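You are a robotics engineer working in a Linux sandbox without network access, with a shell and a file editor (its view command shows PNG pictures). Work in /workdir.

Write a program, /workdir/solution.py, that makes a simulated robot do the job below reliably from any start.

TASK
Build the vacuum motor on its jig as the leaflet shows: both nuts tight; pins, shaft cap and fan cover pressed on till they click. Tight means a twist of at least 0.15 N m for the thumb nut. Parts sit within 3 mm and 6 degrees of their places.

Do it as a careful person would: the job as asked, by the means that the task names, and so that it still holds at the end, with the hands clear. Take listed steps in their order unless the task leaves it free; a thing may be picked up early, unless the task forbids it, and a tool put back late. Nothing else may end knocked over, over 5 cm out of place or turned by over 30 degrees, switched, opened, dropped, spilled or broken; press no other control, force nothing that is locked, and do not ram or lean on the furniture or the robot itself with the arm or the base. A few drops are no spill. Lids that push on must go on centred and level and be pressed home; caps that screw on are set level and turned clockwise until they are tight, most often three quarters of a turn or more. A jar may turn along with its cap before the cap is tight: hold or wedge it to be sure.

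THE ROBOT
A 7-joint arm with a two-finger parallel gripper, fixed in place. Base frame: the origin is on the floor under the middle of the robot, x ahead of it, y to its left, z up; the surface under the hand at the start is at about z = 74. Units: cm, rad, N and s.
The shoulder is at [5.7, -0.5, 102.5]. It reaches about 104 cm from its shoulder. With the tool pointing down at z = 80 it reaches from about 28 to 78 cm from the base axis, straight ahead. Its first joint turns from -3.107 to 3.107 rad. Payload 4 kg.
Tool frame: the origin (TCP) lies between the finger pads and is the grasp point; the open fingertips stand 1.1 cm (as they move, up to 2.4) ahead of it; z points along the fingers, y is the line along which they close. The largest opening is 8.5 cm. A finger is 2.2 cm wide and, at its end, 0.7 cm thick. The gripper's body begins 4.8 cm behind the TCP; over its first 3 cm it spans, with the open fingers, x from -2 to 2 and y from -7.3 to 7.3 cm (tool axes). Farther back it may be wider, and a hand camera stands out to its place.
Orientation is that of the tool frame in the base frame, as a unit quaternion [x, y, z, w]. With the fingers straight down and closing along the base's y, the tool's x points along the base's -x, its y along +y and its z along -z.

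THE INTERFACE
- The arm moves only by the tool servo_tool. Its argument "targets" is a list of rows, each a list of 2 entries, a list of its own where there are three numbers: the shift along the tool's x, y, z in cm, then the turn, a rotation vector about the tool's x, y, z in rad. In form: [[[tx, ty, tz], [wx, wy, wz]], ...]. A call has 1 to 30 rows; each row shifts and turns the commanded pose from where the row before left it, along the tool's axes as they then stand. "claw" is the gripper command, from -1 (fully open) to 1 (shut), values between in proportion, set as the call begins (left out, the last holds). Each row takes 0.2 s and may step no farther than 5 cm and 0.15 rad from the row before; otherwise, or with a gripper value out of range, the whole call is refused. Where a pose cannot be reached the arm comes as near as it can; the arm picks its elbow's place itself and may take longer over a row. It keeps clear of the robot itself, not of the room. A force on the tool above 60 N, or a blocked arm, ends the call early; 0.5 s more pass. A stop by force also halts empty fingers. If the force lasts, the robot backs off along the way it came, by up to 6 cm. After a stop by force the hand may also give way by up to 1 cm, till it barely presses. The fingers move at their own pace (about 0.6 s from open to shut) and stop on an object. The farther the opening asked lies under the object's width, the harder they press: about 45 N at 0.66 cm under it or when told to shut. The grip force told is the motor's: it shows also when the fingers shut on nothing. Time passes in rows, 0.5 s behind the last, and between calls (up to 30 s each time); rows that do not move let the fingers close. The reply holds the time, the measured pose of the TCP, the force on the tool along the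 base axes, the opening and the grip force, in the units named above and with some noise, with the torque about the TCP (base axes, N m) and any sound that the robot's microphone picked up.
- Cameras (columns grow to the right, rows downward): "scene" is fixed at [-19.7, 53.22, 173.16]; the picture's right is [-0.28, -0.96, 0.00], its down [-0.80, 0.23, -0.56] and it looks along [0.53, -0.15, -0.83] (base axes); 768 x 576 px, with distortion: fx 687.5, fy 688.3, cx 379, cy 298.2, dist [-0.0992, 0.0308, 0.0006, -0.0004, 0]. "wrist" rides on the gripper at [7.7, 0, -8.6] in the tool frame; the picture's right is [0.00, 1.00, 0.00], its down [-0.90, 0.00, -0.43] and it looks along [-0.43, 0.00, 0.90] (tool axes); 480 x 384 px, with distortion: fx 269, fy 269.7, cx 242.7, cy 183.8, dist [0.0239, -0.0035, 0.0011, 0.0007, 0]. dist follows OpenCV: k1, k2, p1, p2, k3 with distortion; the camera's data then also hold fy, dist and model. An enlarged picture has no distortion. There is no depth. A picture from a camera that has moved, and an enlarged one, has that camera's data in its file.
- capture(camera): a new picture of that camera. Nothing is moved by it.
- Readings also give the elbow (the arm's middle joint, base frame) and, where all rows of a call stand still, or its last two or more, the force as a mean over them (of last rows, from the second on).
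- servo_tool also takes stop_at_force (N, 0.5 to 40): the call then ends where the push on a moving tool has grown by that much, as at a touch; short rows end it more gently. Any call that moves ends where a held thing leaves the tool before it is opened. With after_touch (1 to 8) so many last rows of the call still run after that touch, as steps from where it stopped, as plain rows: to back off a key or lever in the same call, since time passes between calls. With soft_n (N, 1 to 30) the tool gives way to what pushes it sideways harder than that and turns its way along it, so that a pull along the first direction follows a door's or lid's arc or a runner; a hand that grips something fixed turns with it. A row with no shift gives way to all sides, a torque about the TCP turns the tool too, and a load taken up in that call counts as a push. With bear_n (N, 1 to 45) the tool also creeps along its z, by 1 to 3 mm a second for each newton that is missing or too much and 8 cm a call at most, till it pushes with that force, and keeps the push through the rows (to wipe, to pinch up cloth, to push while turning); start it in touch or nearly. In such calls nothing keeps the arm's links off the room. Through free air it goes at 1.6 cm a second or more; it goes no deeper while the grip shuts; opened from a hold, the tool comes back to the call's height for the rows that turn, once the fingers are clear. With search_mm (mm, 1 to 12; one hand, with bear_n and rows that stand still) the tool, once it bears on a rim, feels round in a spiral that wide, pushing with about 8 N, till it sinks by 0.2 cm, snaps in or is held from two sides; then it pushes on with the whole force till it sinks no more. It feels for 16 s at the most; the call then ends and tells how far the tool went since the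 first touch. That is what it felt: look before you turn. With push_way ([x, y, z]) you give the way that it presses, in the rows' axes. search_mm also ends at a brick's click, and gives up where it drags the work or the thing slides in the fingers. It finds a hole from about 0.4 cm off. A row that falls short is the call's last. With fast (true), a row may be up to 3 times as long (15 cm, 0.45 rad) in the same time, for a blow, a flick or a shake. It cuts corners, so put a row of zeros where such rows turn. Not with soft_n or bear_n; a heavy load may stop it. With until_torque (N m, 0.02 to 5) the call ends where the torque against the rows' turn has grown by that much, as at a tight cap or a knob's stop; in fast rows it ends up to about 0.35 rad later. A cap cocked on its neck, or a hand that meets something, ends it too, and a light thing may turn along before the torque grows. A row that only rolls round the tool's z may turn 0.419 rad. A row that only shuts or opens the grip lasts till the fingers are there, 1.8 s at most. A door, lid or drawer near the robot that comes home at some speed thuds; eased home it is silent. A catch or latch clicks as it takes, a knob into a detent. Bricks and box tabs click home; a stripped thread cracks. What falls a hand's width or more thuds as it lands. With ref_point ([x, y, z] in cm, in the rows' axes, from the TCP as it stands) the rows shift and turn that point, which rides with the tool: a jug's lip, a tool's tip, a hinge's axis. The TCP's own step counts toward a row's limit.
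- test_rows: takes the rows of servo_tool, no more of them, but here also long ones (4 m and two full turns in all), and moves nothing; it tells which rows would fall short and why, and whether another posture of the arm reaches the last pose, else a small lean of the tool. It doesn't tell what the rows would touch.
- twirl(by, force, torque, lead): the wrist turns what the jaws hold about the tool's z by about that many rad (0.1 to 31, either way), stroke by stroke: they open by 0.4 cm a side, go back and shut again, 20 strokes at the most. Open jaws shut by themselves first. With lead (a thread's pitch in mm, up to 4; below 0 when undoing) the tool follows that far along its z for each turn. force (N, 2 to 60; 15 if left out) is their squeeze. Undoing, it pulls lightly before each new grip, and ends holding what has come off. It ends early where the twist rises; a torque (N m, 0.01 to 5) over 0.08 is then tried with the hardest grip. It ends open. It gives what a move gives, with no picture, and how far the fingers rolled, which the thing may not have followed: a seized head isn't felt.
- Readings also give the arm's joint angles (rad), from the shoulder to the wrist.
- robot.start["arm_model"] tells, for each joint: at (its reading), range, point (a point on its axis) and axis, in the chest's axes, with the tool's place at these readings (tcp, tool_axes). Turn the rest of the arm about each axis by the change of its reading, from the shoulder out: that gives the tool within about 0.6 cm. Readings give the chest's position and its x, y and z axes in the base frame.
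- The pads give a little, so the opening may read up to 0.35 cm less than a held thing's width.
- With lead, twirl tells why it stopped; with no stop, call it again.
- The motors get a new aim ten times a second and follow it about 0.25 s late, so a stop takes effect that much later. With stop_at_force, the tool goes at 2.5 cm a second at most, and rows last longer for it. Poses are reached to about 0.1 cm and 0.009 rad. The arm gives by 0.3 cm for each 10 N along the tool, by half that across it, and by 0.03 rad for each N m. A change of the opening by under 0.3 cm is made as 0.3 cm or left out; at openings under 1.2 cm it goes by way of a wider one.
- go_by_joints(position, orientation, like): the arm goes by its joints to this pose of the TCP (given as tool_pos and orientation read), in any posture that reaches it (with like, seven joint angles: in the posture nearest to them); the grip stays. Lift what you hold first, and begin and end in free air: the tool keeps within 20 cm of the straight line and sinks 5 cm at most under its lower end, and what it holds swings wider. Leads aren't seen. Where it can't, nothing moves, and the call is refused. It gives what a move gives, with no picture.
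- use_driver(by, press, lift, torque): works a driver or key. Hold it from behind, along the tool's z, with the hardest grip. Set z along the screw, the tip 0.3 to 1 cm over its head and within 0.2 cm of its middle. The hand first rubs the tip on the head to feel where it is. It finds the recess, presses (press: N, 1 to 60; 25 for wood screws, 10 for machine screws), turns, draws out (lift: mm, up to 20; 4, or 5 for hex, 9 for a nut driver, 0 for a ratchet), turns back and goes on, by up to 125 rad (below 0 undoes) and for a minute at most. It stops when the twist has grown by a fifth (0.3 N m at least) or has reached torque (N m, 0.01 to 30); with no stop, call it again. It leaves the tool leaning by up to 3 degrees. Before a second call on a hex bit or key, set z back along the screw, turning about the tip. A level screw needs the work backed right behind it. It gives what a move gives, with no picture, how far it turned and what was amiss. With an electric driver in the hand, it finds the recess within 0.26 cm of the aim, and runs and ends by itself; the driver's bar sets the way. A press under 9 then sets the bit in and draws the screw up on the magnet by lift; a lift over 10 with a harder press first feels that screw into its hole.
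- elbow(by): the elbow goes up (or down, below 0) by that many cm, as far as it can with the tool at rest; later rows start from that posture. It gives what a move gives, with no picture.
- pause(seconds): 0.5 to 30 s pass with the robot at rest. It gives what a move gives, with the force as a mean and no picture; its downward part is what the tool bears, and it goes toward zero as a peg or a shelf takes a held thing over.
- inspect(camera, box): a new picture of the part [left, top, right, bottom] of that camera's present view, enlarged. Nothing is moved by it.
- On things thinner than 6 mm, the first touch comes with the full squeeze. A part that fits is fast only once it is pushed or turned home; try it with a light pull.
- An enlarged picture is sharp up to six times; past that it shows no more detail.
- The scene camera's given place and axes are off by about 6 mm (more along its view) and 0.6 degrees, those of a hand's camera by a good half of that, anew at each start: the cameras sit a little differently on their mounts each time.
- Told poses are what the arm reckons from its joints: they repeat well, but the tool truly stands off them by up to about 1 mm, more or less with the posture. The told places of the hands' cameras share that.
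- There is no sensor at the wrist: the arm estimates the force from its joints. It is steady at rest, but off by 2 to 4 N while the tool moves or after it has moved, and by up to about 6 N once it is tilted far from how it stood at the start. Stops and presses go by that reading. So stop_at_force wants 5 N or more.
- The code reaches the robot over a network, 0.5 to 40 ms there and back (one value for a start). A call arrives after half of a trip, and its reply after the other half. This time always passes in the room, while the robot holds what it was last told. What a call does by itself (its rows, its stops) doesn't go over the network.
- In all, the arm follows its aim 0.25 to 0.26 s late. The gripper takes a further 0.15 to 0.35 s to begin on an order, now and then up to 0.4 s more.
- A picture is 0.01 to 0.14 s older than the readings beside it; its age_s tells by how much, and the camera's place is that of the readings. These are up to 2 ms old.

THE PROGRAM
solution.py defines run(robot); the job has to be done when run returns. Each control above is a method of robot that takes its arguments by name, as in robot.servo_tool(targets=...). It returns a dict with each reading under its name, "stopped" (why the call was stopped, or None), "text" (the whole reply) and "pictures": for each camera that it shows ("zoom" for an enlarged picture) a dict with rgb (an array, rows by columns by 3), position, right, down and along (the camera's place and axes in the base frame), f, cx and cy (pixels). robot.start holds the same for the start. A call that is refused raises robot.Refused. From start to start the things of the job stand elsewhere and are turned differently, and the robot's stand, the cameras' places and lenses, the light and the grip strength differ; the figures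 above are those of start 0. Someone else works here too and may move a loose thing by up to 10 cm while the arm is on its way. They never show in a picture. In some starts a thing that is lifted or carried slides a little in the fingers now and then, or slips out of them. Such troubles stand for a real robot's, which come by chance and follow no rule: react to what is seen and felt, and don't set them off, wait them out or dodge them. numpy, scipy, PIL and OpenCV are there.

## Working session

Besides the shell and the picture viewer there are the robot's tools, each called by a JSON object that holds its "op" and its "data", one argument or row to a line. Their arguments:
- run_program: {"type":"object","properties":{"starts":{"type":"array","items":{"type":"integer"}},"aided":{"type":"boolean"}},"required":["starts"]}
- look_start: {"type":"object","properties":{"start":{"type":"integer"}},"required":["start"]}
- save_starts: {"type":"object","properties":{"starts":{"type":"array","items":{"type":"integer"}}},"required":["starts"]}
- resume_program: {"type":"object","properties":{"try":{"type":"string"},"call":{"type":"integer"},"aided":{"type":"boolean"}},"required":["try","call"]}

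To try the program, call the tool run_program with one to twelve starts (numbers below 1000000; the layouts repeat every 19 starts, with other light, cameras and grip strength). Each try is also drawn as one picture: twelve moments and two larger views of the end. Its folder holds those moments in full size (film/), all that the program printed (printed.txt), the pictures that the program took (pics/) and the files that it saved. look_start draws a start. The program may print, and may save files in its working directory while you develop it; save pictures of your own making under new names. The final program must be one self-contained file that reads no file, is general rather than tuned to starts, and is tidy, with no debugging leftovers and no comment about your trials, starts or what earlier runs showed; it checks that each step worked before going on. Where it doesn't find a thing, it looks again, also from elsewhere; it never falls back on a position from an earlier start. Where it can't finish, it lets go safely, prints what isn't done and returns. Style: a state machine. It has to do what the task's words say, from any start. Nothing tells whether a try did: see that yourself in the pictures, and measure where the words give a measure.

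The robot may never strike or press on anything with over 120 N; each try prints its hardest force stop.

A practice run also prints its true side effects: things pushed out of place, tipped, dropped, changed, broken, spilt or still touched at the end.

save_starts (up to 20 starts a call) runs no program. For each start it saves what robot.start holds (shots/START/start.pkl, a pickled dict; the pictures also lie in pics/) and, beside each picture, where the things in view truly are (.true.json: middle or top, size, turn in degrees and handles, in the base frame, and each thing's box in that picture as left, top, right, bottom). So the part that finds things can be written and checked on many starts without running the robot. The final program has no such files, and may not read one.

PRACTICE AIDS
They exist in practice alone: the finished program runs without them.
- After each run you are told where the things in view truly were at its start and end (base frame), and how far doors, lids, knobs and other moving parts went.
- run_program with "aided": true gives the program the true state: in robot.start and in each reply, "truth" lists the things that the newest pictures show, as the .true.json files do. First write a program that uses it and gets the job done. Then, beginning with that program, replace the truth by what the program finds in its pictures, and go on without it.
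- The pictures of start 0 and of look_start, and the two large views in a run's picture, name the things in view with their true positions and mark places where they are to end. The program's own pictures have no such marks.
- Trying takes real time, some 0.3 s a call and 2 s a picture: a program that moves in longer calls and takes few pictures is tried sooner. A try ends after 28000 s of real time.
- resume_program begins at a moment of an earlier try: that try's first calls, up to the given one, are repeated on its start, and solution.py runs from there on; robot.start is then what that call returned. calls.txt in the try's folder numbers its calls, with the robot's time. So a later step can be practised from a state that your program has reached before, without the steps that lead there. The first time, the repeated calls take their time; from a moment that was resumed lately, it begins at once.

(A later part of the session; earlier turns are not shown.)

```bash
cd /workdir; sed -n 1715,2028p solution.py
```

```text
SLID = np.array([0.5, 0.05, 0.5, 0.03, 0.25, 0.12])
PRESS_FACES = {BEARING: (0.8, 1.3), PIN: (2.59, 0.0), CAP: (2.0, 0.0), COVER: (4.3, 4.9), SEAL: (0.95, 4.8)}
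LOOKALIKES = {BRACKET: turns_of(0.0, np.pi / 6)[1:6], CAP: [shift(z=2.0) @ INVERTED],
              PIN: [shift(z=4.09) @ INVERTED]}
HARDEST_PRESS = 52.0
NUT_LEAD, NUT_TORQUE, NUT_WAIST = 0.8, 0.25, 1.2


class Ruined(Trouble):
    """The work is no longer on its jig."""


def shows(thing, borne, least=SEEN):
    """Whether pictures that bear out that share of its edges show the part; the rotor's grey flanks have little
    contrast with the mat, so less will do for it."""
    return borne > least * (0.7 if thing.kind is ROTOR else 1.0)


class Worker:
    """Looks at, takes, puts in and fastens one part."""

    def __init__(self, arm, bench):
        self.arm, self.bench = arm, bench
        self.grip = self.tracing = self.pressed_across = None

    def locate(self, thing):
        """Looks at a loose part from close by, and from another side too unless it plainly lies as it was thought to;
        tells whether it is there."""
        bench, pictures, tumbled = self.bench, [], thing in self.bench.tumbled
        outlooks = sorted(bench.outlooks(thing), key=lambda look: look[0] + 1.5 * angle_between(look[1], Z))
        aside = [look for look in outlooks if angle_between(look[1], outlooks[0][1]) > 0.5]
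        for _, _, tool in outlooks[:1] + aside[:1]:
            bench.travel(tool)
            pictures.append(self.arm.picture_of(thing, 3.0 if tumbled or pictures else 1.5))
            if not tumbled and shows(thing, self.recognise(thing, pictures[-1:]), PLAIN):
                return True
        return self.make_out(thing, pictures, MADE_OUT if tumbled else PLAIN)

    def recognise(self, thing, pictures):
        """Fits a part that lies as it was thought to, or as something that looks much like that. Gives how well the
        pictures bear it out."""
        others = self.bench.things(but=thing)
        place, borne = coloured_fit(thing, pictures, ON_TABLE, others)
        for change in LOOKALIKES.get(thing.kind, ()):
            other, better = coloured_fit(Thing(thing.kind, thing.pose @ change), pictures, ON_TABLE, others)
            place, borne = (other, better) if better > borne + 0.02 else (place, borne)
        if borne > SEEN:
            thing.pose = place
        return borne

    def make_out(self, thing, pictures, least):
        """Finds how a part lies that may have fallen or toppled; tells whether it is there. An unforeseen pose has
        to be borne out better than least."""
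        bench, borne = self.bench, self.recognise(thing, pictures)
        place, better = hunt(thing.kind, pictures, thing.middle, 2.0, bench.things(but=thing), bench.floor)
        if better > max(borne + 0.05, least):
            loose = Thing(thing.kind, place)
            flat = Thing(thing.kind, at_rest(loose, bench.floor))
            near = np.abs(flat.skin - loose.skin).max() < 0.35
            thing.pose = flat.pose if near and self.recognise(flat, pictures) > SEEN else place
        elif borne <= SEEN:
            return False
        bench.tumbled.discard(thing)
        return True

    def take(self, thing, grasp):
        arm, bench, name = self.arm, self.bench, thing.kind.name
        arm.open_to(grasp.opening)
        bench.travel(raised(thing.pose @ grasp.tool, 4.0))
        place, borne = fit(thing, [arm.picture_of(thing)], ON_TABLE * 0.4, bench.things())
        if not shows(thing, borne):
            raise Trouble(f"the {name} doesn't show under the fingers")
        thing.pose, goal = place, place @ grasp.tool
        if arm.move(shift(z=1.5) @ goal, within=0.5, stop_at_force=15) or arm.move(goal, 0.15, 0.5, stop_at_force=12):
            raise Trouble(f"the fingers met something on their way to the {name}")
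        arm.open_to(0.0)
        aside = (inverse(arm.pose) @ thing.pose @ grasp.tool)[1, 3]
        thing.pose, self.grip = pose(-aside * arm.pose[:3, 1]) @ thing.pose, grasp.grip
        if not -0.38 < arm.opening - grasp.grip.width < 0.28 + 0.1 * grasp.grip.width or not self.trace(thing):
            arm.open_to(grasp.opening)
            raise Trouble(f"the fingers did not get the {name}")
        arm.held, arm.held_width = thing, grasp.grip.width

    def lift(self):
        """Lifts the held part clear of what it lay on or stood in."""
        thing, others = self.arm.held, self.bench.things(but=self.arm.held)
        clear = (z for z in (3, 5, 8, 11, 14)
                 if gap_between(Thing(thing.kind, shift(z=z) @ thing.pose), others, 1) > 0.3)
        self.arm.rise(next(clear, 3))

    def glance(self, thing):
        """A picture of the part in the fingers, the other things, the pads' pose, and that pose turned to the ray
        from the camera, along which the picture tells least."""
        picture, pads = self.arm.picture_of(thing, 1.2), self.arm.pose @ shift(z=tip_of(self.grip.width) - 0.6)
        ray = carry(inverse(pads), picture.eye[:3, 3])
        return picture, self.bench.things(but=thing), pads, pads @ spin(Y, np.arctan2(-ray[0], -ray[2]))

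    def trace(self, thing):
        """Measures how the fingers have taken the part, and keeps how it looks there; tells whether it shows."""
        picture, others, _, along_ray = self.glance(thing)
        place, borne = fit(thing, [picture], ON_TABLE / 2, others)
        if borne > max(fit(thing, [picture], JUST_TAKEN, others, along_ray)[1] + 0.15, 0.5):
            thing.pose = place
        thing.pose, borne = fit(thing, [picture], JUST_TAKEN + self.grip.play, others, along_ray)
        self.tracing = traced(thing, picture, others) if shows(thing, borne) else None
        return self.tracing is not None

    def look_in_hand(self, thing):
        """Measures how the part sits in the fingers, going by how it looked when it was taken. Gives how well the
        picture bears that out, and whether the part has slid."""
        (picture, others, pads, along_ray), before = self.glance(thing), thing.pose
        near = fit(Thing(self.tracing, before), [picture], IN_HAND + self.grip.play, others, along_ray)
        far = fit(Thing(self.tracing, before), [picture], SLID + self.grip.play, others, pads)
        thing.pose, borne = far if far[1] > max(near[1] + 0.12, 0.45) else near
        change = step_of(inverse(pads) @ thing.pose @ inverse(before) @ pads)
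        return borne, np.linalg.norm(change[:3]) > 0.3 or np.linalg.norm(change[3:]) > 0.1

    def sight(self, things, pictures):
        """The small motion that brings things which stand together in line with the pictures, and how well those bear
        it out."""
        others = [other for other in self.bench.things() if other not in things]
        motion, borne = fit(Thing(Assembly(things), np.eye(4)), pictures, ON_JIG, others)
        return motion if borne > SEEN else np.eye(4), borne

    def tool_for(self, target, goal, height):
        """The tool's pose that has the held part that far from its goal."""
        return goal @ pose(target.way * height) @ inverse(self.arm.held.pose) @ self.arm.pose

    def hover(self, target, goal):
        """The tool's pose that has the held part so far short of its goal that nothing hides it from the camera."""
        arm, others = self.arm, self.bench.things(but=self.arm.held)
        points = carry(inverse(arm.pose) @ arm.held.pose, self.tracing.edges[:, :3])
        near, *farther = (self.tool_for(target, goal, target.entry + more) for more in (2, 4, 6, 8, 11))
        tools = [near] + [tool for tool in farther if np.isfinite(awkwardness(tool))
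                          and clearance(tool, arm.opening, others, self.bench.floor) > 0.3]
        shown = [in_sight(carry(tool, points), (tool @ arm.mount)[:3, 3], others).mean() for tool in tools]
        return tools[np.argmax(np.minimum(shown, 0.9))]

    def insert(self, target, goal):
        """Takes the held part in, feeling round for the way if it sticks; tells whether it may be let go."""
        arm, way = self.arm, goal[:3, :3] @ target.way
        depth = target.entry - target.release
        end = target.release - 0.22 * (depth < 0.3) if target.release else -0.4
        finished_later = target.step and target.step.finish in ("press", "screw")
        enough = target.caught if finished_later else target.release + min(0.3, depth / 4)

        def height():
            return offsets(arm.held.pose, goal, target.way)[0]

        for above, pace in ((1.1, 0.6), (0.4, 0.4)):
            if height() > target.entry + above:
                arm.move(self.tool_for(target, goal, target.entry + above), pace=pace, stop_at_force=15)
        arm.run(straight_path(arm.aim, self.tool_for(target, goal, end), 0.3), stop_at_force=10)
        if not target.entry:
            return height() < 0.45
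        for search in ({},) if depth < 0.5 else ({}, {"search_mm": 3}, {"search_mm": 5}):
            for _ in range(3):
                before = height()
                if before > enough:
                    arm.bear(-way, 12, 0.4 if search else 1.0, **search)
                if height() > before - 0.15:
                    break
                if height() > enough:
                    arm.feel(way * (end - height()), 10, 0.3)
        return height() < max(enough, target.caught) and offsets(arm.held.pose, goal, target.way)[1] < 0.8

    def let_go(self, grasp):
        """Opens the fingers a little, and farther for as long as they still press, and draws them back."""
        arm = self.arm
        arm.open_to(max(grasp.let_go, arm.opening + 0.4))
        for _ in range(4):
            if arm.reply["grip_force"] > 5:
                arm.open_to(arm.opening + 0.6)
        arm.move(raised(arm.aim, 4.0), within=1.0, pace=1.5)

    def shed(self, grasp):
        """After a slip: where the fingers still have the part by some end, sets it down."""
        arm = self.arm
        arm.open_to(0.0)
        if arm.opening > 0.25:
            arm.feel(-Z * (arm.pose[2, 3] - self.bench.floor - 2.5), 8)
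            arm.open_to(grasp.opening)

    def screw(self, goal):
        """Takes the nut that stands on its rod afresh from straight above and runs it down; tells whether it is
        tight, so that a second try turns it no farther."""
        arm = self.arm
        arm.open_to(self.grip.width + 0.9)
        point = goal[:3, 3] + Z * (NUT_WAIST + tip_of(self.grip.width))

        def set_tips(above):
            tool = pose(point + Z * above, between(arm.aim[:3, 2], -Z) @ arm.aim[:3, :3])
            arm.move(tool, 0.12 + above, 0.4, stop_at_force=12)
            return apart(arm.pose, tool) < 0.5 and not arm.fell_short

        set_tips(1.0)
        for _ in range(7):
            if not set_tips(0.0):
                break
            reply = arm.note(arm.robot.twirl(by=31.0, lead=NUT_LEAD, torque=NUT_TORQUE))
            if "torque" in (reply["stopped"] or "") and reply["fingers rolled"] < 0.5:
                return True
            if arm.opening < self.grip.width / 2:
                break
        return False

    def pressing_pose(self, thing, goal, again):
        """The tool's pose with the fingertips on the seated part: clear of other things, with one finger on the side
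        that stands high, and if it is pressed again, across the way they stood before."""
        bench, (face, opening) = self.bench, PRESS_FACES[thing.kind]
        point, others = carry(goal, Z * face), bench.things(but=thing)

        def merit(tool):
            room = min(clearance(shift(z=z) @ tool, opening, others, bench.floor, 0.5) for z in (0.3, 2, 5))
            same = abs(tool[:3, 1] @ self.pressed_across) if again else 0.0
            return room - 0.3 * awkwardness(tool) + 3 * abs(tool[:3, 1] @ thing.pose[:3, 2]) - 0.15 * same

        tool = max((pose(point + Z * tip_of(opening), hand_axes(heading(point - SHOULDER) + yaw))
                    for yaw in np.linspace(-2.4, 2.4, 49)), key=merit)
        self.pressed_across = tool[:3, 1]
        return tool, opening

    def press(self, thing, goal, clicks, again):
        """Presses the part down with the fingertips, harder and harder, till it clicks or sits and sinks no more;
        tells whether it did."""
        arm, heard, (tool, opening) = self.arm, self.arm.clicks, self.pressing_pose(thing, goal, again)
        over = max(thing.pose[2, 3] - goal[2, 3], 0) + 0.7
        arm.open_to(opening)
        self.bench.travel(shift(z=over + 4) @ tool)
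        arm.move(shift(z=over + 0.7) @ tool, stop_at_force=10)
        arm.move(shift(z=over) @ tool, pace=0.4, stop_at_force=10)
        arm.feel(-Z * (over + 0.4), 8, 0.3)
        heights, pushed = [np.inf, np.inf], np.zeros(3)
        for _ in range(18 + int(over / 0.3)):
            off, force = arm.pose[:3, 3] - tool[:3, 3], np.array(arm.reply["wrist_force"])
            heights.append(off[2])
            seated = not clicks and heights[-1] < 0.22 and heights[-3] - heights[-1] < 0.06
            if seated or arm.clicks > heard or force[2] > HARDEST_PRESS:
                break
            way = (0.015 * force - 0.5 * off) * [1, 1, 0] - 0.3 * Z
            if arm.creep(way)["stopped"]:
                pushed = np.zeros(3)
                break
            pushed = pushed + way
        arm.creep(0.6 * Z - pushed, 0.5)
        if thing.kind is not BEARING:
            arm.open_to(opening + 0.6)
        arm.rise(3.0 + over)
        return seated or arm.clicks > heard

    def examine(self, thing, goal, target, base):
        """Looks at a part that was put on base, from two sides. Gives the motion that brings base in line with the
        pictures, and the part's pose in them; None for that where it doesn't show near its goal."""
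        bench, pictures = self.bench, []
        outlooks = bench.outlooks(thing)
        pairs = [(a[0] + b[0] - 1.5 * min(angle_between(a[1], b[1]), 0.75), a[2], b[2])
                 for a, b in product(outlooks, outlooks)]
        for tool in sorted(min(pairs, key=lambda pair: pair[0])[1:], key=lambda tool: apart(tool, self.arm.pose)):
            bench.travel(tool)
            pictures.append(self.arm.picture_of(thing, max(4.5 - thing.kind.radius, 1.0)))
        (motion, shown), others = self.sight(base, pictures), bench.things(but=thing)
        guesses = [Thing(thing.kind, motion @ goal @ pose(target.way * height))
                   for height in np.linspace(0, target.entry, 2 + int(target.entry))]
        fits = [coloured_fit(guess, pictures, IN_PLACE, others) for guess in guesses]
        if max(borne for _, borne in fits) < 0.5:
            fits += [coloured_fit(Thing(thing.kind, fit(guess, pictures, ASKEW, others)[0]), pictures, IN_PLACE, others)
                     for guess in guesses]
        place, borne = max(fits, key=lambda pair: pair[1] * (offsets(pair[0], motion @ goal, target.way)[0] > -0.5))
        if borne <= SEEN and shown < 0.12:
            raise Ruined(f"neither the {thing.kind.name} shows nor what it was put on")
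        return motion, place if borne > SEEN else None


# ---------------------------------------------------------------- the leaflet's steps

class Step:
    """One part to build in. place is its pose on the end frame; entry, caught, release and way are those of its Target.

    finish: what makes it fast: "press", "click" (pressed till it clicks) or "screw".
    """

    def __init__(self, name, kind, place, entry, caught, release=0.0, way=Z, finish=None):
        self.name, self.kind, self.place, self.way, self.finish = name, kind, place, way, finish
        self.entry, self.caught, self.release = entry, caught, release


HALF_TURN = spin(Z, np.pi)
STEPS = [
    Step("end frame", FRAME, shift(), 1.2, 0.7),
    Step("lower bearing", BEARING, shift(z=0.9), 0.7, 1.0, 0.68, finish="press"),
    Step("stator", STATOR, shift(z=4.35), 6.6, 5.5),
    Step("rotor", ROTOR, shift(z=0.5), 8.5, 1.6),
    Step("first brush holder", HOLDER, shift(*PIN_HOLE, 2.36), 4.2, 1.5, way=X),
    Step("second brush holder", HOLDER, HALF_TURN @ shift(*PIN_HOLE, 2.36), 4.2, 1.5, way=X),
    Step("first lock pin", PIN, shift(*PIN_HOLE, 2.66), 1.5, 1.0, 0.55, finish="click"),
    Step("second lock pin", PIN, shift(*-PIN_HOLE, 2.66), 1.5, 1.0, 0.55, finish="click"),
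    Step("fan bracket", BRACKET, shift(z=8.2), 4.6, 1.5),
    Step("upper bearing", BEARING, shift(z=10.5), 3.9, 3.5, 0.72, finish="press"),
    Step("first thumb nut", NUT, shift(*ROD, 10.29), 1.4, 0.9, 0.2, finish="screw"),
    Step("second thumb nut", NUT, shift(*-ROD, 10.29), 1.4, 0.9, 0.2, finish="screw"),
    Step("spacer", SPACER, shift(z=11.3), 3.1, 2.65),
    Step("impeller", IMPELLER, shift(z=12.3), 2.1, 1.5),
    Step("collar", COLLAR, shift(z=12.5), 1.9, 1.6, 1.55),
    Step("shaft cap", CAP, shift(z=13.42), 1.0, 0.65, 0.45, finish="click"),
    Step("fan cover", COVER, shift(z=9.93), 4.6, 0.85, 0.35, finish="click"),
    Step("inlet seal", SEAL, shift(z=14.38), 1.1, 1.1, 0.75, finish="press"),
]
MOST_SETBACKS, MOST_MOVES, MOST_PRESSES, MOST_SEARCHES = 10, 26, 4, 30


class BadHold(Trouble):
    """The part can't be put in as it sits in the fingers."""
```

```bash
cd /workdir; cat dev/use.sh dev/dbg.py dev/ed.py dev/build.py; cat dev/m7_arm.py
```

```text
#!/bin/bash
# use.sh "args to dbg.start"
cat > /workdir/solution.py <<EOT
import sys; sys.path.insert(0,'/workdir/dev')
import dbg
def run(robot): dbg.start(robot${1:+,$1})
EOT
"""development hooks: logging, pickling, drawing"""
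import sys,os,time,pickle,copyreg,json
sys.path.insert(0,'/workdir/dev')
import m3_parts as P3, m4_vision as V, m6_hand as H
from m8_bench import *
np.set_printoptions(suppress=True,precision=3,linewidth=200)
KINDS={k.name:k for k in vars(P3).values() if isinstance(k,Kind)}
def _kind(n,o=None): return KINDS[n] if o is None else hand_kind(o)
def _red(k):
    if k.name=='hand': return _kind,('hand',round(float(2*(k.solids[1].middle[1]-k.solids[1].half[1])),1))
    if k is not KINDS[k.name]: return _trace,(k.name,k.edges)
    return _kind,(k.name,)
def _trace(n,e):
    k=Kind.__new__(Kind); k.__dict__.update(KINDS[n].__dict__); k.edges=e; k.barrels=[]; k.underside=[]; return k
Kind.__copy__=lambda k:_trace(k.name,k.edges)
copyreg.pickle(Kind,_red)
def _pic(d,eye,hand): return Picture(d,eye,hand)
copyreg.pickle(Picture,lambda p:(_pic,({'rgb':p.rgb,'f':p.f,'cx':p.centre[0],'cy':p.centre[1]},p.eye,p.hand)))
def log(*a):
    with open('log.txt','a') as f: print(*a,file=f)
def overlay(p,things,others=(),gamma=.8,col=(255,0,255)):
    im=np.ascontiguousarray((255*(p.rgb[...,::-1]/255.)**gamma).astype(np.uint8))
    for t in things:
        E=shown_edges(t,p,others)
        for u in p.project(carry(t.pose,E[:,:3])): cv2.circle(im,(int(round(u[0]*8)),int(round(u[1]*8))),8,col,-1,cv2.LINE_AA,3)
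    return im
def pstr(T): return '%s yaw %.1f tilt %.1f'%(T[:3,3].round(3),np.degrees(heading(T[:3,0])),np.degrees(angle_between(T[:3,2],Z)))
NAMES={FRAME:'end frame',STATOR:'wound stator',ROTOR:'wound rotor',BRACKET:'fan bracket',SPACER:'shaft spacer',IMPELLER:'fan impeller',COLLAR:'flanged collar',SEAL:'inlet seal',BEARING:'motor bearing',HOLDER:'brush holder',CAP:'shaft cap',COVER:'fan cover',PIN:'lock pin',NUT:'thumb nut'}
class Spy:
    """logs every call"""
    def __init__(s,robot,n=0): s.r=robot; s.n=n; s.start=robot.start; s.Refused=robot.Refused
    def __getattr__(s,name):
        f=getattr(s.r,name)
        def g(**k):
            try: r=f(**k)
            except Exception as e:
                log('#%d+'%s.n,name,'REFUSED',e,{a:np.round(b,2).tolist() for a,b in k.items() if a!='targets'}); raise
            s.n+=1
            if name not in('inspect','capture'):
                o={a:(np.round(b,2).tolist() if not isinstance(b,(bool,str)) else b) for a,b in k.items() if a not in('targets','orientation','position')}
                known=('stopped','text','time','tool_pos','orientation','wrist_force','wrist_torque','opening','grip_force','joint angles','elbow','pictures','truth','stops so far','mean force','chest position','chest axes',"joints allow a turn about the tool's z of")
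                if 'tool_pos' in r:
                    log('#%d'%s.n,name[:5],len(k.get('targets',[])),o or '','t',r['time'],r['tool_pos'],'F',r['wrist_force'],'o',r['opening'],'q',np.round(r['joint angles'],1).tolist() if r['stopped'] or name[0]=='g' else '',r['stopped'] or '',{a:b for a,b in r.items() if a not in known} or '')
                else: log('#%d'%s.n,name,r['text'])
                if name=='twirl' or 'bear_n' in k: log('   TEXT',' / '.join(l for l in r['text'].split('\n') if not l.startswith(('time','tool_pos','orientation','joint','elbow','chest','opening'))))
            return r
        return g
import ma_build as MA, m8_bench as MB, mb_job as MJ, gzip, traceback
from mb_job import *
Assembly.name='work'
def _step(n): return [s for s in STEPS if s.name==n][0]
copyreg.pickle(Step,lambda s:(_step,(s.name,)))
def _grip(n,k): return GRIPS[KINDS[n]][k]
copyreg.pickle(Grip,lambda g:(_grip,[(k.name,v.index(g)) for k,v in GRIPS.items() if g in v][0]))
def _jpic(j,f,c,eye,hand): return Picture({'rgb':cv2.imdecode(j,1),'f':f,'cx':c[0],'cy':c[1]},eye,hand)
copyreg.pickle(Picture,lambda p:(_jpic,(cv2.imencode('.jpg',p.rgb,[1,96,cv2.IMWRITE_JPEG_SAMPLING_FACTOR,cv2.IMWRITE_JPEG_SAMPLING_FACTOR_444])[1],p.f,p.centre,p.eye,p.hand)))
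_fit=V.fit; SHOT=[0]; SPY=[None]; JOB=[None]
def spyfit(thing,pictures,spread,others=(),about=None,f=None):
    r=f(thing,pictures,spread,others) if f else _fit(thing,pictures,spread,others,about); SHOT[0]+=1; n='f%04d_%03d'%(SPY[0].n if SPY[0] else 0,SHOT[0]%1000)
    ab=pose(thing.middle) if about is None else about; who=sys._getframe(2 if f else 1).f_code.co_name
    log('FIT',n,who,thing.kind.name,'step',step_of(inverse(ab)@r[0]@inverse(thing.pose)@ab),'borne %.2f'%r[1],pstr(r[0]))
    os.makedirs('fits',exist_ok=True)
    pickle.dump((thing,pictures,spread,others,about,r),open('fits/%s.pkl'%n,'wb'))
    return r
def save(job,name):
    arm=job.arm; r=arm.robot; arm.robot=job.robot=None; lens=arm.lens; arm.lens=dict(lens,rgb=np.zeros((384,480,0),np.uint8)); rep=arm.reply; arm.reply={k:v for k,v in rep.items() if k!='pictures'}
    os.makedirs('states',exist_ok=True)
    pickle.dump((job,r.n,name),gzip.open('states/%04d_%s.pkl'%(r.n,name),'wb',1)); arm.robot=job.robot=r; arm.lens=lens; arm.reply=rep
def load(f):
    r=pickle.load(gzip.open(f,'rb')); r[0].bench.__dict__.setdefault('tumbled',set());r[0].__dict__.setdefault("searches",0); return r
STATES='survey choose locate search plan grasp carry insert release check press accept recover retrace put_down give_up'.split()
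def hook():
    MA.fit=spyfit; MA.coloured_fit=lambda *a:spyfit(*a,f=coloured_fit)
    def wrap_state(name):
        f=getattr(Job,name)
        def g(job):
            t=time.process_time()
            log('STATE',name,'#%d'%job.robot.n,'[%s]'%(job.todo[0].name if job.todo else ''),job.part and job.part.kind.name,str(job.trouble) if name=='recover' else '')
            if name not in('survey','locate','accept','release'): save(job,name)
            r=f(job); m=job.move
            if name=='plan' and r==job.grasp:
                T=m.thing.pose@m.grasp.tool; G=m.goal@m.grasp.tool
                log('PLAN',m.thing.kind.name,'->',m.target.step.name if m.target.step else 'socket' if m.target.entry else 'mat','cost %.2f'%m.cost,'w %.2f'%m.grasp.grip.width,'tilts %.0f %.0f'%tuple(np.degrees(np.arccos(-A[2,2].clip(-1,1))) for A in (T,G)),m.thing.middle.round(1),m.goal[:3,3].round(1),'cpu %.1f'%(time.process_time()-t))
            if name=='survey':
                b=job.bench; log('SURVEY jig',pstr(b.jig.pose),'err',step_of(job.arm.mount_error),'missing',[k.name for k in b.missing],'way',[p.kind.name for p in job.in_the_way],'leaf',b.leaflet and pstr(b.leaflet.pose),'cpu %.1f'%(time.process_time()-t))
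            if name=='check' and job.part in job.bench.loose: log('CHECK',m.target.step.name if m.target.step else 'stand','h %.2f aside %.2f tilt %.3f'%offsets(job.part.pose,m.goal,m.target.way),r.__name__)
            if name=='insert': log('INSERTED h %.2f aside %.2f tilt %.3f'%offsets(job.part.pose,m.sighted@m.goal,m.target.way))
            return r
        g.__name__=name; setattr(Job,name,g)
    for n in STATES: wrap_state(n)
    fm=Bench.find_missing
    def find_missing(b,pictures,*a,**k):
        os.makedirs('fits',exist_ok=True); pickle.dump((pictures,b.things(),b.missing,b.floor),open('fits/find%04d.pkl'%SPY[0].n,'wb')); old=list(b.loose); t=time.process_time()
        fm(b,pictures,*a,**k); log('FOUND',[(t.kind.name,t.middle.round(1).tolist(),round(t.pose[2,2],1)) for t in b.loose if t not in old][:4],'missing',[k.name for k in b.missing],'cpu %.1f'%(time.process_time()-t))
    Bench.find_missing=find_missing
    def spyhunt(kind,pictures,point,reach,others,floor):
        t=time.process_time(); r=hunt(kind,pictures,point,reach,others,floor); SHOT[0]+=1; n='f%04d_%03d'%(SPY[0].n,SHOT[0]%1000)
        log('HUNT',n,kind.name,reach,'borne %.2f'%r[1],pstr(r[0]),'cpu %.0f'%(time.process_time()-t))
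        pickle.dump((Thing(kind,pose(point-kind.middle)),pictures,reach,others,None,r),open('fits/%s.pkl'%n,'wb')); return r
    MA.hunt=MB.hunt=spyhunt
    MJ.print=lambda *a:log('SAY',*a)
def inject(steps):
    """lets the part of each of these steps fall once, at the lift or on the way"""
    import random; dice=random.Random(os.getcwd()); steps=set(steps); run=Arm.run
    def faulty(arm,path,rest=1,**o):
        job=JOB[0]; k=18-len(job.todo); who=[f.name for f in traceback.extract_stack()]
        if arm.held and k in steps and arm.held.kind is job.todo[0].kind and ('lift' in who and dice.random()<.3 or 'travel' in who and len(path)>6):
            steps.remove(k); n=1 if 'lift' in who else dice.randrange(1,len(path)-2); w=arm.held_width; held=arm.held
            run(arm,path[:n],0)
            nxt=(path+path[-1:]*3)[n:n+3]; S=[step_of(inverse(a)@b) for a,b in zip([arm.aim]+nxt,nxt)]
            arm.robot.servo_tool(targets=[[s[:3].tolist(),s[3:].tolist()] for s in S],claw=float(np.clip(1-2*(w+1.2)/WIDEST,-1,1)))
            r=arm.robot.servo_tool(targets=[STILL],claw=1.0); log('SAY INJECTED drop of',held.kind.name,'at',r['tool_pos'])
            arm.note(r); return 'dropped'
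        return run(arm,path,rest,**o)
    Arm.run=faulty
def start(robot,resume=None,until=None,drops={}):
    hook()
    import re; m=re.search(r'start(\d+)',os.getcwd()); here=int(m.group(1)) if m else -1; log('CWD',os.getcwd())
    for k in drops if not m else ():
        try: os.close(os.open('/tmp/claim_%d'%k,os.O_CREAT|os.O_EXCL)); here=k; break
        except OSError: pass
    if here in drops: inject(drops[here])
    if resume:
        job,n,name=load(resume); job.robot=job.arm.robot=SPY[0]=Spy(robot,n)
    else:
        SPY[0]=Spy(robot); job=Job(SPY[0]); name='survey'
    JOB[0]=job
    if until:
        acc=Job.accept
        def accept(j):
            r=acc(j); return None if len(j.bench.built)>=until else r
        Job.accept=accept
    try: job.run(getattr(job,name))
    except Exception: log('CRASH',traceback.format_exc()); raise
def edit(f,*pairs):
    p='/workdir/dev/'+f+'.py'; s=open(p).read()
    for a,b in zip(pairs[::2],pairs[1::2]):
        assert s.count(a)==1,(f,s.count(a),a[:70]); s=s.replace(a,b)
    open(p,'w').write(s)
def cut(f,a,b,new):
    p='/workdir/dev/'+f+'.py'; s=open(p).read(); assert s.count(a)==1,(f,s.count(a),a); i=s.index(a); j=s.index(b,i+1) if b else len(s)
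    open(p,'w').write(s[:i]+new+s[j:])
import re,sys
MODS='m1_geometry m2_shapes m3_parts m4_vision m5_finder m6_hand m7_arm m8_bench m9_plan ma_build mb_job'.split()
parts=[re.sub(r'^from m\w+ import \*\n+','',open('/workdir/dev/%s.py'%m).read()).rstrip()+'\n' for m in MODS]
open(sys.argv[1] if len(sys.argv)>1 else '/workdir/solution.py','w').write('\n\n'.join(parts))
from m6_hand import *


# ---------------------------------------------------------------- the robot

STILL = [[0.0, 0.0, 0.0], [0.0, 0.0, 0.0]]


class Dropped(Trouble):
    """What the fingers held is no longer between them."""


class Arm:
    """Moves the tool and takes pictures with the hand's camera."""

    def __init__(self, robot):
        self.robot = robot
        self.lens = robot.start["pictures"]["wrist"]
        self.drift = np.zeros(6)
        self.mounts, self.mount_error = [], np.eye(4)
        self.held, self.held_width, self.clicks, self.fell_short = None, 0.0, 0, False
        self.pose = self.aim = self.reply = None
        self.note(robot.start)
        self.mount = inverse(self.told) @ eye_of(self.lens)

    def note(self, reply, doubt=1.0):
        """Takes in a reply. The pose that the motors aim at is reckoned from the rows; doubt tells how far that
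        reckoning gives way to the measured pose, which the joints' friction scatters."""
        before = self.pose
        self.clicks += reply is not self.reply and reply.get("heard") in ("snap", "click")
        self.fell_short = "out of reach" in reply.get("text", "")
        self.reply, self.opening, self.joints = reply, reply["opening"], np.array(reply["joint angles"])
        self.told = pose(reply["tool_pos"], Rotation.from_quat(reply["orientation"]).as_matrix())
        self.pose = pose(self.told[:3, 3] + self.drift[:3], turn(self.drift[3:]) @ self.told[:3, :3])
        off = step_of(inverse(self.aim) @ self.pose) if doubt < 1 else None
        near = doubt < 1 and np.linalg.norm(off[:3]) < 0.3 and np.linalg.norm(off[3:]) < 0.025
        self.aim = self.aim @ nudge(doubt * off) if near else self.pose
        if self.held:
            self.held.pose = self.pose @ inverse(before) @ self.held.pose
            if self.opening < self.held_width - min(0.6, 0.55 * self.held_width):
                name, self.held = self.held.kind.name, None
                raise Dropped(f"the {name} left the fingers")
        return reply

    def run(self, path, rest=1, **options):
        """Goes through the poses, and tells why it stopped short of the last one, if it did."""
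        path = path + path[-1:] * rest
        for first in range(0, len(path), 30):
            part = path[first:first + 30]
            steps = [step_of(inverse(a) @ b) for a, b in zip([self.aim] + part, part)]
            reply = self.robot.servo_tool(targets=[[step[:3].tolist(), step[3:].tolist()] for step in steps], **options)
            self.aim = part[-1]
            if self.note(reply, 1.0 if reply["stopped"] else 0.3)["stopped"] or self.fell_short:
                return reply["stopped"] or "out of reach"
        return None

    def move(self, goal, within=0.4, pace=4.0, **options):
        """Goes straight to the goal, and again where it ends too far off."""
        for _ in range(3):
            stopped = self.run(straight_path(self.aim, goal, pace), **options)
            if stopped or apart(self.pose, goal) < within:
                return stopped
        return None

    def swing(self, path, joints):
        """Goes to the path's end by the joints, into that posture; where that is refused, along the path by rows."""
        goal = path[-1]
        axes = Rotation.from_matrix(turn(-self.drift[3:]) @ goal[:3, :3]).as_quat()
        try:
            reply = self.robot.go_by_joints(position=(goal[:3, 3] - self.drift[:3]).tolist(), orientation=axes.tolist(),
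                                            like=joints.tolist())
        except self.robot.Refused:
            return self.run(rows_through([self.aim] + path))
        self.aim = goal
        return self.note(reply, 1.0 if reply["stopped"] else 0.3)["stopped"]

    def feel(self, way, force, pace=0.5):
        """Goes along way (a shift in the base frame) till the push has grown by force; tells whether it did."""
        return bool(self.run(straight_path(self.aim, pose(way) @ self.aim, pace), stop_at_force=force))

    def creep(self, way, pace=0.1):
        """Moves the motors' aim by way (a shift in the base frame), whether the tool can follow or not."""
        count = int(np.ceil(np.linalg.norm(way) / pace - 0.01))
        row = [(self.pose[:3, :3].T @ way / count).tolist(), STILL[1]]
        return self.note(self.robot.servo_tool(targets=[row] * count))

    def bear(self, way, force, seconds, **options):
        """Pushes along the direction way with that force."""
        way = (self.pose[:3, :3].T @ way).tolist()
        rows = [STILL] * int(seconds / 0.2)
        return self.note(self.robot.servo_tool(targets=rows, bear_n=force, push_way=way, **options))

    def open_to(self, opening):
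        self.held = None
        self.note(self.robot.servo_tool(targets=[STILL], claw=float(np.clip(1 - 2 * opening / WIDEST, -1, 1))), 0.0)

    def rise(self, height):
        return self.move(raised(self.aim, height), within=1.0)

    def picture(self, points=None, box=(0, 0, 480, 384)):
        """A picture, enlarged round the points or to the box."""
        if points is not None:
            seen = carry(inverse(self.pose @ self.mount @ self.mount_error), points)
            pixels = [self.lens["cx"], self.lens["cy"]] + self.lens["f"] * seen[:, :2] / np.maximum(seen[:, 2:], 1)
            size = np.array(self.lens["rgb"].shape[1::-1])
            low, high = np.clip(pixels.min(0), 0, size), np.clip(pixels.max(0), 0, size)
            half = size * np.clip(((high - low) / size).max(), 1 / 6, 1) / 2
            middle = np.clip((low + high) / 2, half, size - half)
            box = np.concatenate([middle - half, middle + half])
        data = self.robot.inspect(camera="wrist", box=[int(round(edge)) for edge in box])["pictures"]["zoom"]
        eye = eye_of(data)
        if self.mounts is not None:
            self.mounts.append(step_of(inverse(self.told @ self.mount) @ eye))
        tool = eye @ inverse(self.mount)
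        self.drift = np.concatenate([tool[:3, 3] - self.told[:3, 3], step_of(tool @ inverse(self.told))[3:]])
        self.note(self.reply, 0.0)
        return Picture(data, eye @ self.mount_error, hand_at(self.pose, self.opening))

    def overview(self):
        """A picture from the fixed camera."""
        height, width = self.robot.start["pictures"]["scene"]["rgb"].shape[:2]
        data = self.robot.inspect(camera="scene", box=[0, 0, width, height])["pictures"]["zoom"]
        return Picture(data, eye_of(data))

    def picture_of(self, thing, margin=0.8):
        return self.picture(np.vstack([thing.skin + s * margin * axis for s in SIDES for axis in (X, Y, Z)]))

    def settle_mount(self, pictures):
        """Fixes the camera's told place on the tool as the mean of those seen, and measures by pictures of the open
        fingers how its true place differs."""
        self.mount, self.mounts = self.mount @ nudge(np.mean(self.mounts, axis=0)), None
        fingers, about = Thing(OPEN_FINGERS, np.eye(4)), pose(BETWEEN_PADS, self.mount[:3, :3])
        for picture in pictures:
            picture.eye, picture.hand = self.mount, None
        for spread in ((0.4, 0.4, 0.4, 0, 0, 0.01), (0.1, 0.1, 0.2, 0, 0, 0.01)):
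            fingers.pose, _ = fit(fingers, pictures, spread, about=about)
        self.mount_error = inverse(fingers.pose @ self.mount) @ self.mount

    def view_pose(self, point, distance, yaw, slant):
        """The tool's pose that shows the point in the free upper half of the picture.

        The camera is on the hand's side toward yaw and looks that way, slant from straight down."""
        ray = turn(Y * 0.2) @ self.mount[:3, 2]
        axes = hand_axes(yaw, slant + angle_between(ray, Z))
        return pose(point - axes @ (self.mount[:3, 3] + distance * ray), axes)
```

```bash
cd /workdir; sed -n 2054,2170p solution.py; cat dev/m9_plan.py
```

```text
    @property
    def base(self):
        """The things on which the present move puts its part."""
        if self.move.target.step:
            return self.bench.built or [self.bench.jig]
        return [self.bench.stand]

    def place_of(self, step):
        frame = self.bench.built[0].pose if self.bench.built else self.bench.jig.pose @ shift(z=PLATE_TOP)
        return frame @ step.place

    def target_for(self, part):
        """Where the part goes next: into the work, or first to where it stands the right way up."""
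        kind, up = part.kind, part.pose[2, 2]
        if up > 0.8:
            step = next(step for step in self.todo if step.kind is kind)
            goals = [(self.place_of(step) @ own_turn, 0.0) for own_turn in turns_of(kind.period)]
            return Target(goals, GRIPS[kind][:1], step.way, step.entry, step.release, step.caught, step)
        if up > -0.5 and kind in (ROTOR, PIN):
            return self.socket(kind)
        return self.righting(part)

    def righting(self, part):
        """The target of turning the part upright, or as far toward that as one move can."""
        bench, up = self.bench, part.pose[2, 2]
        tipping = np.cross(Z, part.pose[:3, 2] if up > -0.95 else SHOULDER - part.middle)
        own_turn = spin(Z, np.pi / 2 - heading(tipping @ part.pose[:3, :3]))
        rest = (UPRIGHT if up > -0.2 else LEANING if up > -0.75 else LYING) @ own_turn
        for gap in (0.0,) if part.kind is CAP and up > -0.2 else (0.0, 0.5, 1.0):
            target = on_the_mat(bench, part, rest, gap)
            move = Planner(bench, part, []).best(target)
            if move and move.cost < 3.6:
                break
        return target

    def socket(self, kind):
        """The target of standing the rotor or a pin in the stand, so that it can be taken from above."""
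        if kind is ROTOR:
            seats, entry, release = [(*SOCKET, 0.42)], 2.8, 0.0
        else:
            seats, entry, release = [(*at, 1.65) for at in PIN_RESTS], 1.5, 0.8
        seats = [self.bench.stand.pose @ shift(*seat) for seat in seats]
        others = [other for other in self.bench.loose if other is not self.part]
        goals = [(seat @ own_turn, 0.0) for seat in seats for own_turn in turns_of(0.0)
                 if gap_between(Thing(kind, seat), others, 0.2) >= 0.2]
        return Target(goals, GRIPS[kind][1:2], Z, entry, release, 1.0)

    def hinders(self, part):
        """Whether the part lies where the work will be, or would be hard to take once the work has grown."""
        bench, fixtures = self.bench, [thing for thing in self.bench.things() if thing not in self.bench.loose]
        work = [Thing(step.kind, self.place_of(step)) for step in STEPS]
        before = work[:max(k for k, step in enumerate(STEPS) if step.kind is part.kind)]
        if not before:
            return False
        if gap_between(part, work, 1.5) < 1.5:
            return True
        return Planner(bench, part, fixtures + before).hardship() >= Planner(bench, part, fixtures).hardship() + 0.6

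    def next_move(self, planner, target):
        """The part's move to the target, or to a free place if it is in the way or goes on more easily from there."""
        move = None if self.part in self.in_the_way else planner.best(target)
        if move is None or move.cost > (1.8 if target.step else 3.0 if target.entry else 4.0):
            halt, onward = planner.halt(target)
            if self.part in self.in_the_way or onward + 1.2 < (move.cost if move else np.inf):
                return halt
        return move

    def blocker(self, target):
        """The loose part that most likely keeps the present one from getting to the target."""
        bench, part = self.bench, self.part
        spots = np.array([part.middle] + [goal[:3, 3] for goal, _ in target.goals[:1]])
        near = sorted((other for other in bench.loose if other not in self.in_the_way + [part]),
                      key=lambda other: other.distance(spots).min())[:4]
        stuck = Planner(bench, part, bench.things(but=part)).stuck()
        for gone in [[other] for other in near] + [near[:2], near] if near else ():
            planner = Planner(bench, part, [thing for thing in bench.things(but=part) if thing not in gone])
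            if not planner.stuck() and (stuck or planner.best(target) or np.isfinite(planner.halt(target, spots=1)[1])):
                return gone[0]
        if part in self.in_the_way:
            self.in_the_way.remove(part)
        elif self.setbacks > 1:
            bench.ghosts.append(part)
            self.lose(part)
        raise Trouble(f"there is no way to move the {part.kind.name}")

    def lose(self, part):
        """Gives up the part's place. It is looked for round there, unless that was a mere guess after a loss."""
        if self.lost is None or part not in self.bench.tumbled:
            self.lost = part
        self.bench.lose(part)
        return self.search

    # ------------------------------------------------------------ the states

    def survey(self):
        """Finds the fixtures and the parts, and measures the camera against the jig."""
        bench, pictures = self.bench, []
        for offset in (0.0, 0.23):
            overview = self.arm.overview()
            if bench.leaflet is None:
                bench.find_leaflet(overview)
            bench.map_table(pictures + [overview])
            pictures += bench.sweep(offset)
            if not bench.find_fixtures(pictures):
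                continue
            if self.arm.mounts is not None:
                bench.calibrate(pictures)
            bench.find_missing(pictures)
            if bench.leaflet and not bench.missing:
                break
        if not bench.find_fixtures(pictures):
            raise Trouble("the jig and its stand don't show")
        bench.map_table(pictures)
        self.in_the_way, self.surveyed = [part for part in bench.loose if self.hinders(part)], True
        return self.choose

from m8_bench import *


# ---------------------------------------------------------------- how each part can be held

class Grip:
    """A way to hold a part. The pads close along y of frame and touch the patch that xs and zs span in it.

    lowest: how far down the upright part the fingertips may reach where it is built in; None for a grip that only
    serves to move it. flat: the pads meet faces that lie one way only, not a cylinder round the part's axis.
    hub: the part is wider farther down, so that lowest holds wherever it is put.
    play: how far the part may hang askew between the pads.
    """

    def __init__(self, width, xs, zs, lowest=None, frame=UPRIGHT, flat=False, hub=False, play=0.01):
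        self.width, self.lowest, self.frame, self.flat, self.hub = width, lowest, frame, flat, hub
        self.play = np.array([0, 0, 0, play, 0, 0])
        self.patch = np.array([(x, 0, z) for x in np.unique(np.linspace(*xs, 5)) for z in np.linspace(*zs, 7)])


ENDWISE, CROSSWISE = spin(X, np.pi / 2), spin(Z, np.pi / 2)
GRIPS = {
    FRAME: [Grip(2.08, (3.3, 5.4), (1.8, 4.1), 1.0, flat=True, hub=True)],
    BEARING: [Grip(2.47, (0, 0), (0.05, 0.75), 0.05)],
    STATOR: [Grip(5.8, (-1.5, 1.5), (1.3, 3.7), 1.0, CROSSWISE, flat=True),
             Grip(6.45, (0, 0), (3.85, 4.55), flat=True)],
    ROTOR: [Grip(0.8, (0, 0), (11.8, 13.7), 11.0), Grip(3.96, (0, 0), (4.7, 7.4), 3.7)],
    HOLDER: [Grip(2.0, (1.3, 2.3), (0.1, 1.3), 1.05, flat=True), Grip(1.4, (-1.2, -0.4), (0.1, 1.3), flat=True),
             Grip(1.4, (-2.6, -1.8), (0.1, 1.3), flat=True),
             Grip(5.8, (-0.5, 0.5), (0.3, 1.1), None, shift(-0.5) @ CROSSWISE, flat=True)],
    PIN: [Grip(1.17, (0, 0), (1.7, 2.55), 1.62), Grip(1.17, (0, 0), (1.6, 2.55), 0.85),
          Grip(2.6, (0, 0), (-0.1, 0.1), None, shift(z=1.3) @ ENDWISE)],
    BRACKET: [Grip(3.54, (0, 0), (2.2, 2.9), 2.25, hub=True)],
    NUT: [Grip(2.14, (0, 0), (0.9, 1.6), 1.1)],
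    SPACER: [Grip(1.7, (0, 0), (0.1, 0.9), 0.2)],
    IMPELLER: [Grip(3.56, (0, 0), (1.2, 2.05), 1.2, hub=True)],
    COLLAR: [Grip(1.48, (0, 0), (0.3, 0.85), 0.45, hub=True), Grip(2.38, (0, 0), (0.0, 0.17))],
    CAP: [Grip(1.4, (0, 0), (0.8, 1.8), 0.7), Grip(2.0, (-0.4, 0.4), (-0.4, 0.4), None, shift(z=1.0) @ ENDWISE)],
    COVER: [Grip(4.34, (0, 0), (4.5, 5.4), 4.45, hub=True)],
    SEAL: [Grip(0.92, (0, 0), (0.1, 0.9), 0.5, shift(y=2.42), play=0.08)],
}


class Target:
    """Where a part is to go next. goals are pairs of a pose and its cost; way is the side from which the part comes,
    in its own axes. entry: how far from the goal it meets what takes it, 0 on the mat. release: how far from the goal
    the fingers let it go. caught: from how near the goal it stays where it is if they let it go early.
    step: the leaflet's step, if the part is built in there. gap: how far the goals lie over the mat."""

    def __init__(self, goals, grips, way=Z, entry=0.0, release=0.0, caught=0.0, step=None, gap=0.0):
        self.goals, self.grips, self.way, self.step, self.gap = goals, grips, way, step, gap
        self.entry, self.release, self.caught = entry, release, caught


class Grasp:
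    """A grip with the tool's pose on the part; the fingers come to it by spare wider than the part."""

    def __init__(self, grip, tool, cost, spare=1.0):
        self.grip, self.tool, self.cost = grip, tool, cost
        self.opening = min(grip.width + spare, WIDEST)
        self.let_go = max(grip.width + 0.5, 1.3)


class Move:
    """A part's way from where it lies to one of a target's goals."""

    def __init__(self, thing, grasp, target, goal, cost):
        self.thing, self.grasp, self.target, self.goal, self.cost = thing, grasp, target, goal, cost
        self.origin, self.sighted = thing.pose, np.eye(4)


def turns_of(period, step=np.pi / 12):
    """The turns about z by multiples of the period, or in small steps all round where there is none."""
    return [spin(Z, angle) for angle in np.arange(0, 2 * np.pi - 0.01, period or step)]


def pad_seats(grip, frame, axes, limits, cramped):
    """Where the TCP goes so that the pads bear best on the patch, and how well they do (0 to 1); with cramped, the
    best for each of several shifts to the side.

    Each limit is a direction and the least level along it that the fingertips may reach."""
    patch, tip = carry(frame, grip.patch), tip_of(grip.width)
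    middle = patch.mean(0)
    flat = (patch - middle) @ axes
    x, depth = (grid.ravel() for grid in np.meshgrid(np.arange(-1.5, 1.51, 0.05), np.arange(-0.4, 2.0, 0.05)))
    offsets = np.column_stack([x, np.zeros_like(x), tip - depth])
    corners = np.vstack([tip_corners(grip.width), tip_corners(min(grip.width + 1.0, WIDEST))])
    allowed = np.ones(len(x), bool)
    for way, least in limits:
        allowed &= middle @ way + (corners @ axes.T @ way).min() - offsets @ axes.T @ way >= least
    x, depth, offsets = x[allowed], depth[allowed], offsets[allowed]
    within = np.minimum(PAD - np.abs(x[:, None] + flat[:, 0]), depth[:, None] - flat[:, 2])
    bite = np.sqrt(np.clip(within / 0.6, 0, 1)).mean(1)
    merit = bite - 0.02 * np.abs(x) - 0.01 * depth
    for aim in (-1.0, -0.75, -0.5, 0.0, 0.5, 0.75, 1.0) if cramped else (None,):
        if len(merit):
            best = np.argmax(merit - np.abs(x - aim) * 10 if cramped else merit)
            if bite[best] > 0.12:
                yield middle - axes @ offsets[best], bite[best]


def awkwardness(tool):
    """A cost for the hand's tilt and for a strained posture; endless where the arm can't be there."""
    tilt = np.arccos(np.clip(-tool[2, 2], -1, 1))
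    if tilt > 1.35:
        return np.inf
    joints = joints_for(tool)
    strain = 0.08 * joints[6] ** 2 + 0.5 * max(0.4 - joints[5], 0) + 2 * max(joints[3] - 2.1, joints[5] - 1.45, 0)
    return tilt ** 2 + strain if slack(joints) >= 0 else np.inf


def grip_axes(thing, target, cramped):
    """The grips of the target, each with its frame on the thing, the hand's axes and a cost; with cramped, the pitch
    of a nearly upright hand goes in finer steps."""
    axis = thing.pose[:3, :3] @ target.way
    for grip in target.grips:
        rolls = (0.0, -0.25, 0.25) if grip.flat and not target.entry else (0.0,)
        for own_turn in turns_of(thing.kind.period * grip.flat):
            frame = thing.pose @ own_turn @ grip.frame
            slope = abs(frame[2, 1])
            pitches = range(0, 360, 5 if cramped else 15) if slope < 0.55 else ()
            for roll, pitch, flip in product(rolls, pitches, (0.0, np.pi) if grip.flat else (0.0,)):
                axes = frame[:3, :3] @ turn(Y * np.radians(pitch)) @ turn(Z * flip) @ turn(X * roll)
                if -axes[2, 2] > (0.94 if pitch % 15 else 0.22) and axes[:, 2] @ axis < 0.01:
                    yield grip, frame, axes, 12 * abs(roll) + 1.5 * slope + 0.5 * (grip.lowest is None)


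def grasps_of(thing, target, cramped=False):
    """All the ways to take the thing where it lies that also let it be put at the target; with cramped, also those
    that hold it off the pads' middle or come to it with less to spare."""
    floor, axis = thing.skin[:, 2].min(), thing.pose[:3, :3] @ target.way
    for grip, frame, axes, cost in grip_axes(thing, target, cramped):
        lowest = grip.lowest if target.entry or grip.hub else (thing.kind.skin @ target.way).min() + 0.1 - target.gap
        limits = [(Z, floor + 0.08), (axis, thing.pose[:3, 3] @ axis + lowest)]
        for place, bite in pad_seats(grip, frame, axes, limits, cramped):
            for spare in (1.0, 0.5) if cramped else (1.0,):
                yield Grasp(grip, inverse(thing.pose) @ pose(place, axes), cost + 0.8 * (1 - bite) + 1 - spare, spare)


class Planner:
    """Weighs the ways to move one thing among the others."""

    def __init__(self, bench, thing, others):
        self.bench, self.thing, self.others, self.known = bench, thing, others, {}

    def strain(self, tool):
        """A cost for the arm's posture, and for a pose at which something has gone wrong before."""
        key = tuple(np.round(tool[:3].ravel(), 1) + 0.0)
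            self.known[key] = awkwardness(tool) + sum(0.4 + 1.5 * (np.abs(old - tool)[:3, :3].max() < 0.45)
                                                      for old in self.bench.shunned if apart(old, tool) < 3)

    def crowding(self, tool, grip, opening, steps, things):
        """A cost for coming near things at that pose and on the way to it."""
        key = (grip, opening, len(things), *np.round(tool[:3].ravel(), 1) + 0.0)
            gap = clearance(tool, grip.width, self.others, self.bench.floor, 0.4)
            for step in steps:
                if gap > 0.06:
                    gap = min(gap, clearance(pose(step) @ tool, opening, things, self.bench.floor, 0.4))
            self.known[key] = 3 * (0.4 - gap) if gap > 0.06 else np.inf

    def taking(self, grasp):
        return self.crowding(self.thing.pose @ grasp.tool, grasp.grip, grasp.opening, [0 * Z, 1.5 * Z, 4 * Z],
                             self.others + [self.thing])

    def putting(self, grasp, target, goal):
        back = goal[:3, :3] @ target.way * (target.entry - target.release + 1.0)
        return self.crowding(goal @ pose(target.way * target.release) @ grasp.tool, grasp.grip, grasp.let_go,
                             [0 * Z, back / 2, back, 4 * Z], self.others)

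    def best(self, target, held=None, cramped=False):
        """The best move to the target, or None; held is the grasp where the fingers have the thing already.

        The costs are added up stage by stage, always for the choice that is cheapest so far."""
        least = min((cost for _, cost in target.goals), default=np.inf)
        short, queue, tickets = pose(target.way * target.release), [], counter()

        def offer(cost, stage, grasp, goal=None):
            if np.isfinite(cost):
                heappush(queue, (cost, next(tickets), stage, grasp, goal))

        if held:
            offer(least, "goals", held)
        for grasp in () if held else grasps_of(self.thing, target, cramped):
            offer(least + grasp.cost + self.strain(self.thing.pose @ grasp.tool), "taking", grasp)
        while queue:
            cost, _, stage, grasp, goal = heappop(queue)
            if stage == "taking":
                offer(cost + self.taking(grasp), "goals", grasp)
            elif stage == "goals":
                for goal, more in target.goals:
                    offer(cost - least + more + self.strain(goal @ short @ grasp.tool), "putting", grasp, goal)
            elif stage == "putting":
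                offer(cost + self.putting(grasp, target, goal), "done", grasp, goal)
            else:
                return Move(self.thing, grasp, target, goal, cost)
        return None

    def hardship(self, cramped=False):
        """The cost of the easiest way to pick the thing up."""
        thing, least = self.thing, np.inf
        grasps = grasps_of(thing, Target([], GRIPS[thing.kind], thing.pose[2, :3]), cramped)
        costs = [(grasp.cost + self.strain(thing.pose @ grasp.tool), grasp) for grasp in grasps]
        for cost, grasp in sorted(costs, key=lambda pair: pair[0]):
            if cost < least:
                least = min(least, cost + self.taking(grasp))
        return least

    def stuck(self):
        return np.isinf(self.hardship()) and np.isinf(self.hardship(cramped=True))

    def halt(self, target, spots=4):
        """The best move of the thing, as it lies, to a free place from which it can go on to the target, or None;
        and the cost of going on from there."""
        thing, known = self.thing, {}
        if self.stuck():
            return None, np.inf

        def onward(goal):
            axis = goal[:3, 2] if thing.kind.period == 0 else goal[:3, :2].ravel()
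            key = (*np.round(carry(goal, thing.kind.middle)), *np.round(axis, 1) + 0.0)
            if key not in known:
                move = Planner(self.bench, Thing(thing.kind, goal), self.others).best(target)
                known[key] = move.cost if move else np.inf
            return known[key]

        rest = at_rest(thing, self.bench.floor)
        settles = rest[2, :3] @ thing.pose[2, :3] > 0.8 or thing.kind in (ROTOR, PIN)
        halt = on_the_mat(self.bench, thing, rest if settles else thing.pose, spots=spots)
        halt.goals = [(goal, cost + 2 * min(onward(goal), 8.0)) for goal, cost in halt.goals]
        move = self.best(halt) or self.best(halt, cramped=True)
        return move, onward(move.goal) if move else np.inf


def free_spots(bench, thing, most):
    """Places on the mat, handy to the arm and with room round them, other than where the thing lies."""
    cells = CELLS[::3, ::3].reshape(-1, 3)
    reach = np.linalg.norm((cells - SHOULDER)[:, :2], axis=1)
    size = np.linalg.norm((thing.skin - thing.middle)[:, :2], axis=1).max()
    edge = ndimage.distance_transform_edt(bench.table)[::3, ::3].ravel() * MAP_CELL - size
    usable = (reach > 40) & (reach < 70) & (edge > 3) & (np.linalg.norm(cells - thing.middle, axis=1) > 5)
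    usable &= np.abs(heading((cells - SHOULDER).T)) < FARTHEST_LEFT
    cells, reach, room = cells[usable], reach[usable], edge[usable]
    for other in bench.things(but=thing):
        room = np.minimum(room, np.min([other.distance(cells + Z * z) for z in (0.5, 1.7, 5.0)], axis=0) - size)
    costs = (0.25 * np.maximum(6 - room, 0) + ((reach - 54) / 16) ** 2
             + 0.1 * np.maximum(20 + size - np.linalg.norm(cells - bench.jig.middle, axis=1), 0)
             + np.linalg.norm(cells - thing.middle, axis=1) / 100)
    spots = []
    for k in np.argsort(costs):
        if room[k] > 1.2 and all(np.linalg.norm(cells[k] - spot) > 6 for spot, _ in spots):
            spots.append((np.append(cells[k, :2], bench.floor), costs[k]))
        if len(spots) == most:
            break
    return spots


def on_the_mat(bench, thing, rest, gap=0.0, spots=4):
    """The target of putting the thing down somewhere free, to lie as in the pose rest; a gap under it leaves the
    fingertips room."""
    rest = shift(z=gap) @ thing.kind.settled(pose(axes=rest[:3, :3]))
    goals = [(pose(spot) @ yaw @ rest, cost) for spot, cost in free_spots(bench, thing, spots)
             for yaw in turns_of(0.0, np.pi / 6)]
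    return Target(goals, GRIPS[thing.kind], rest[2, :3], gap=gap)
```

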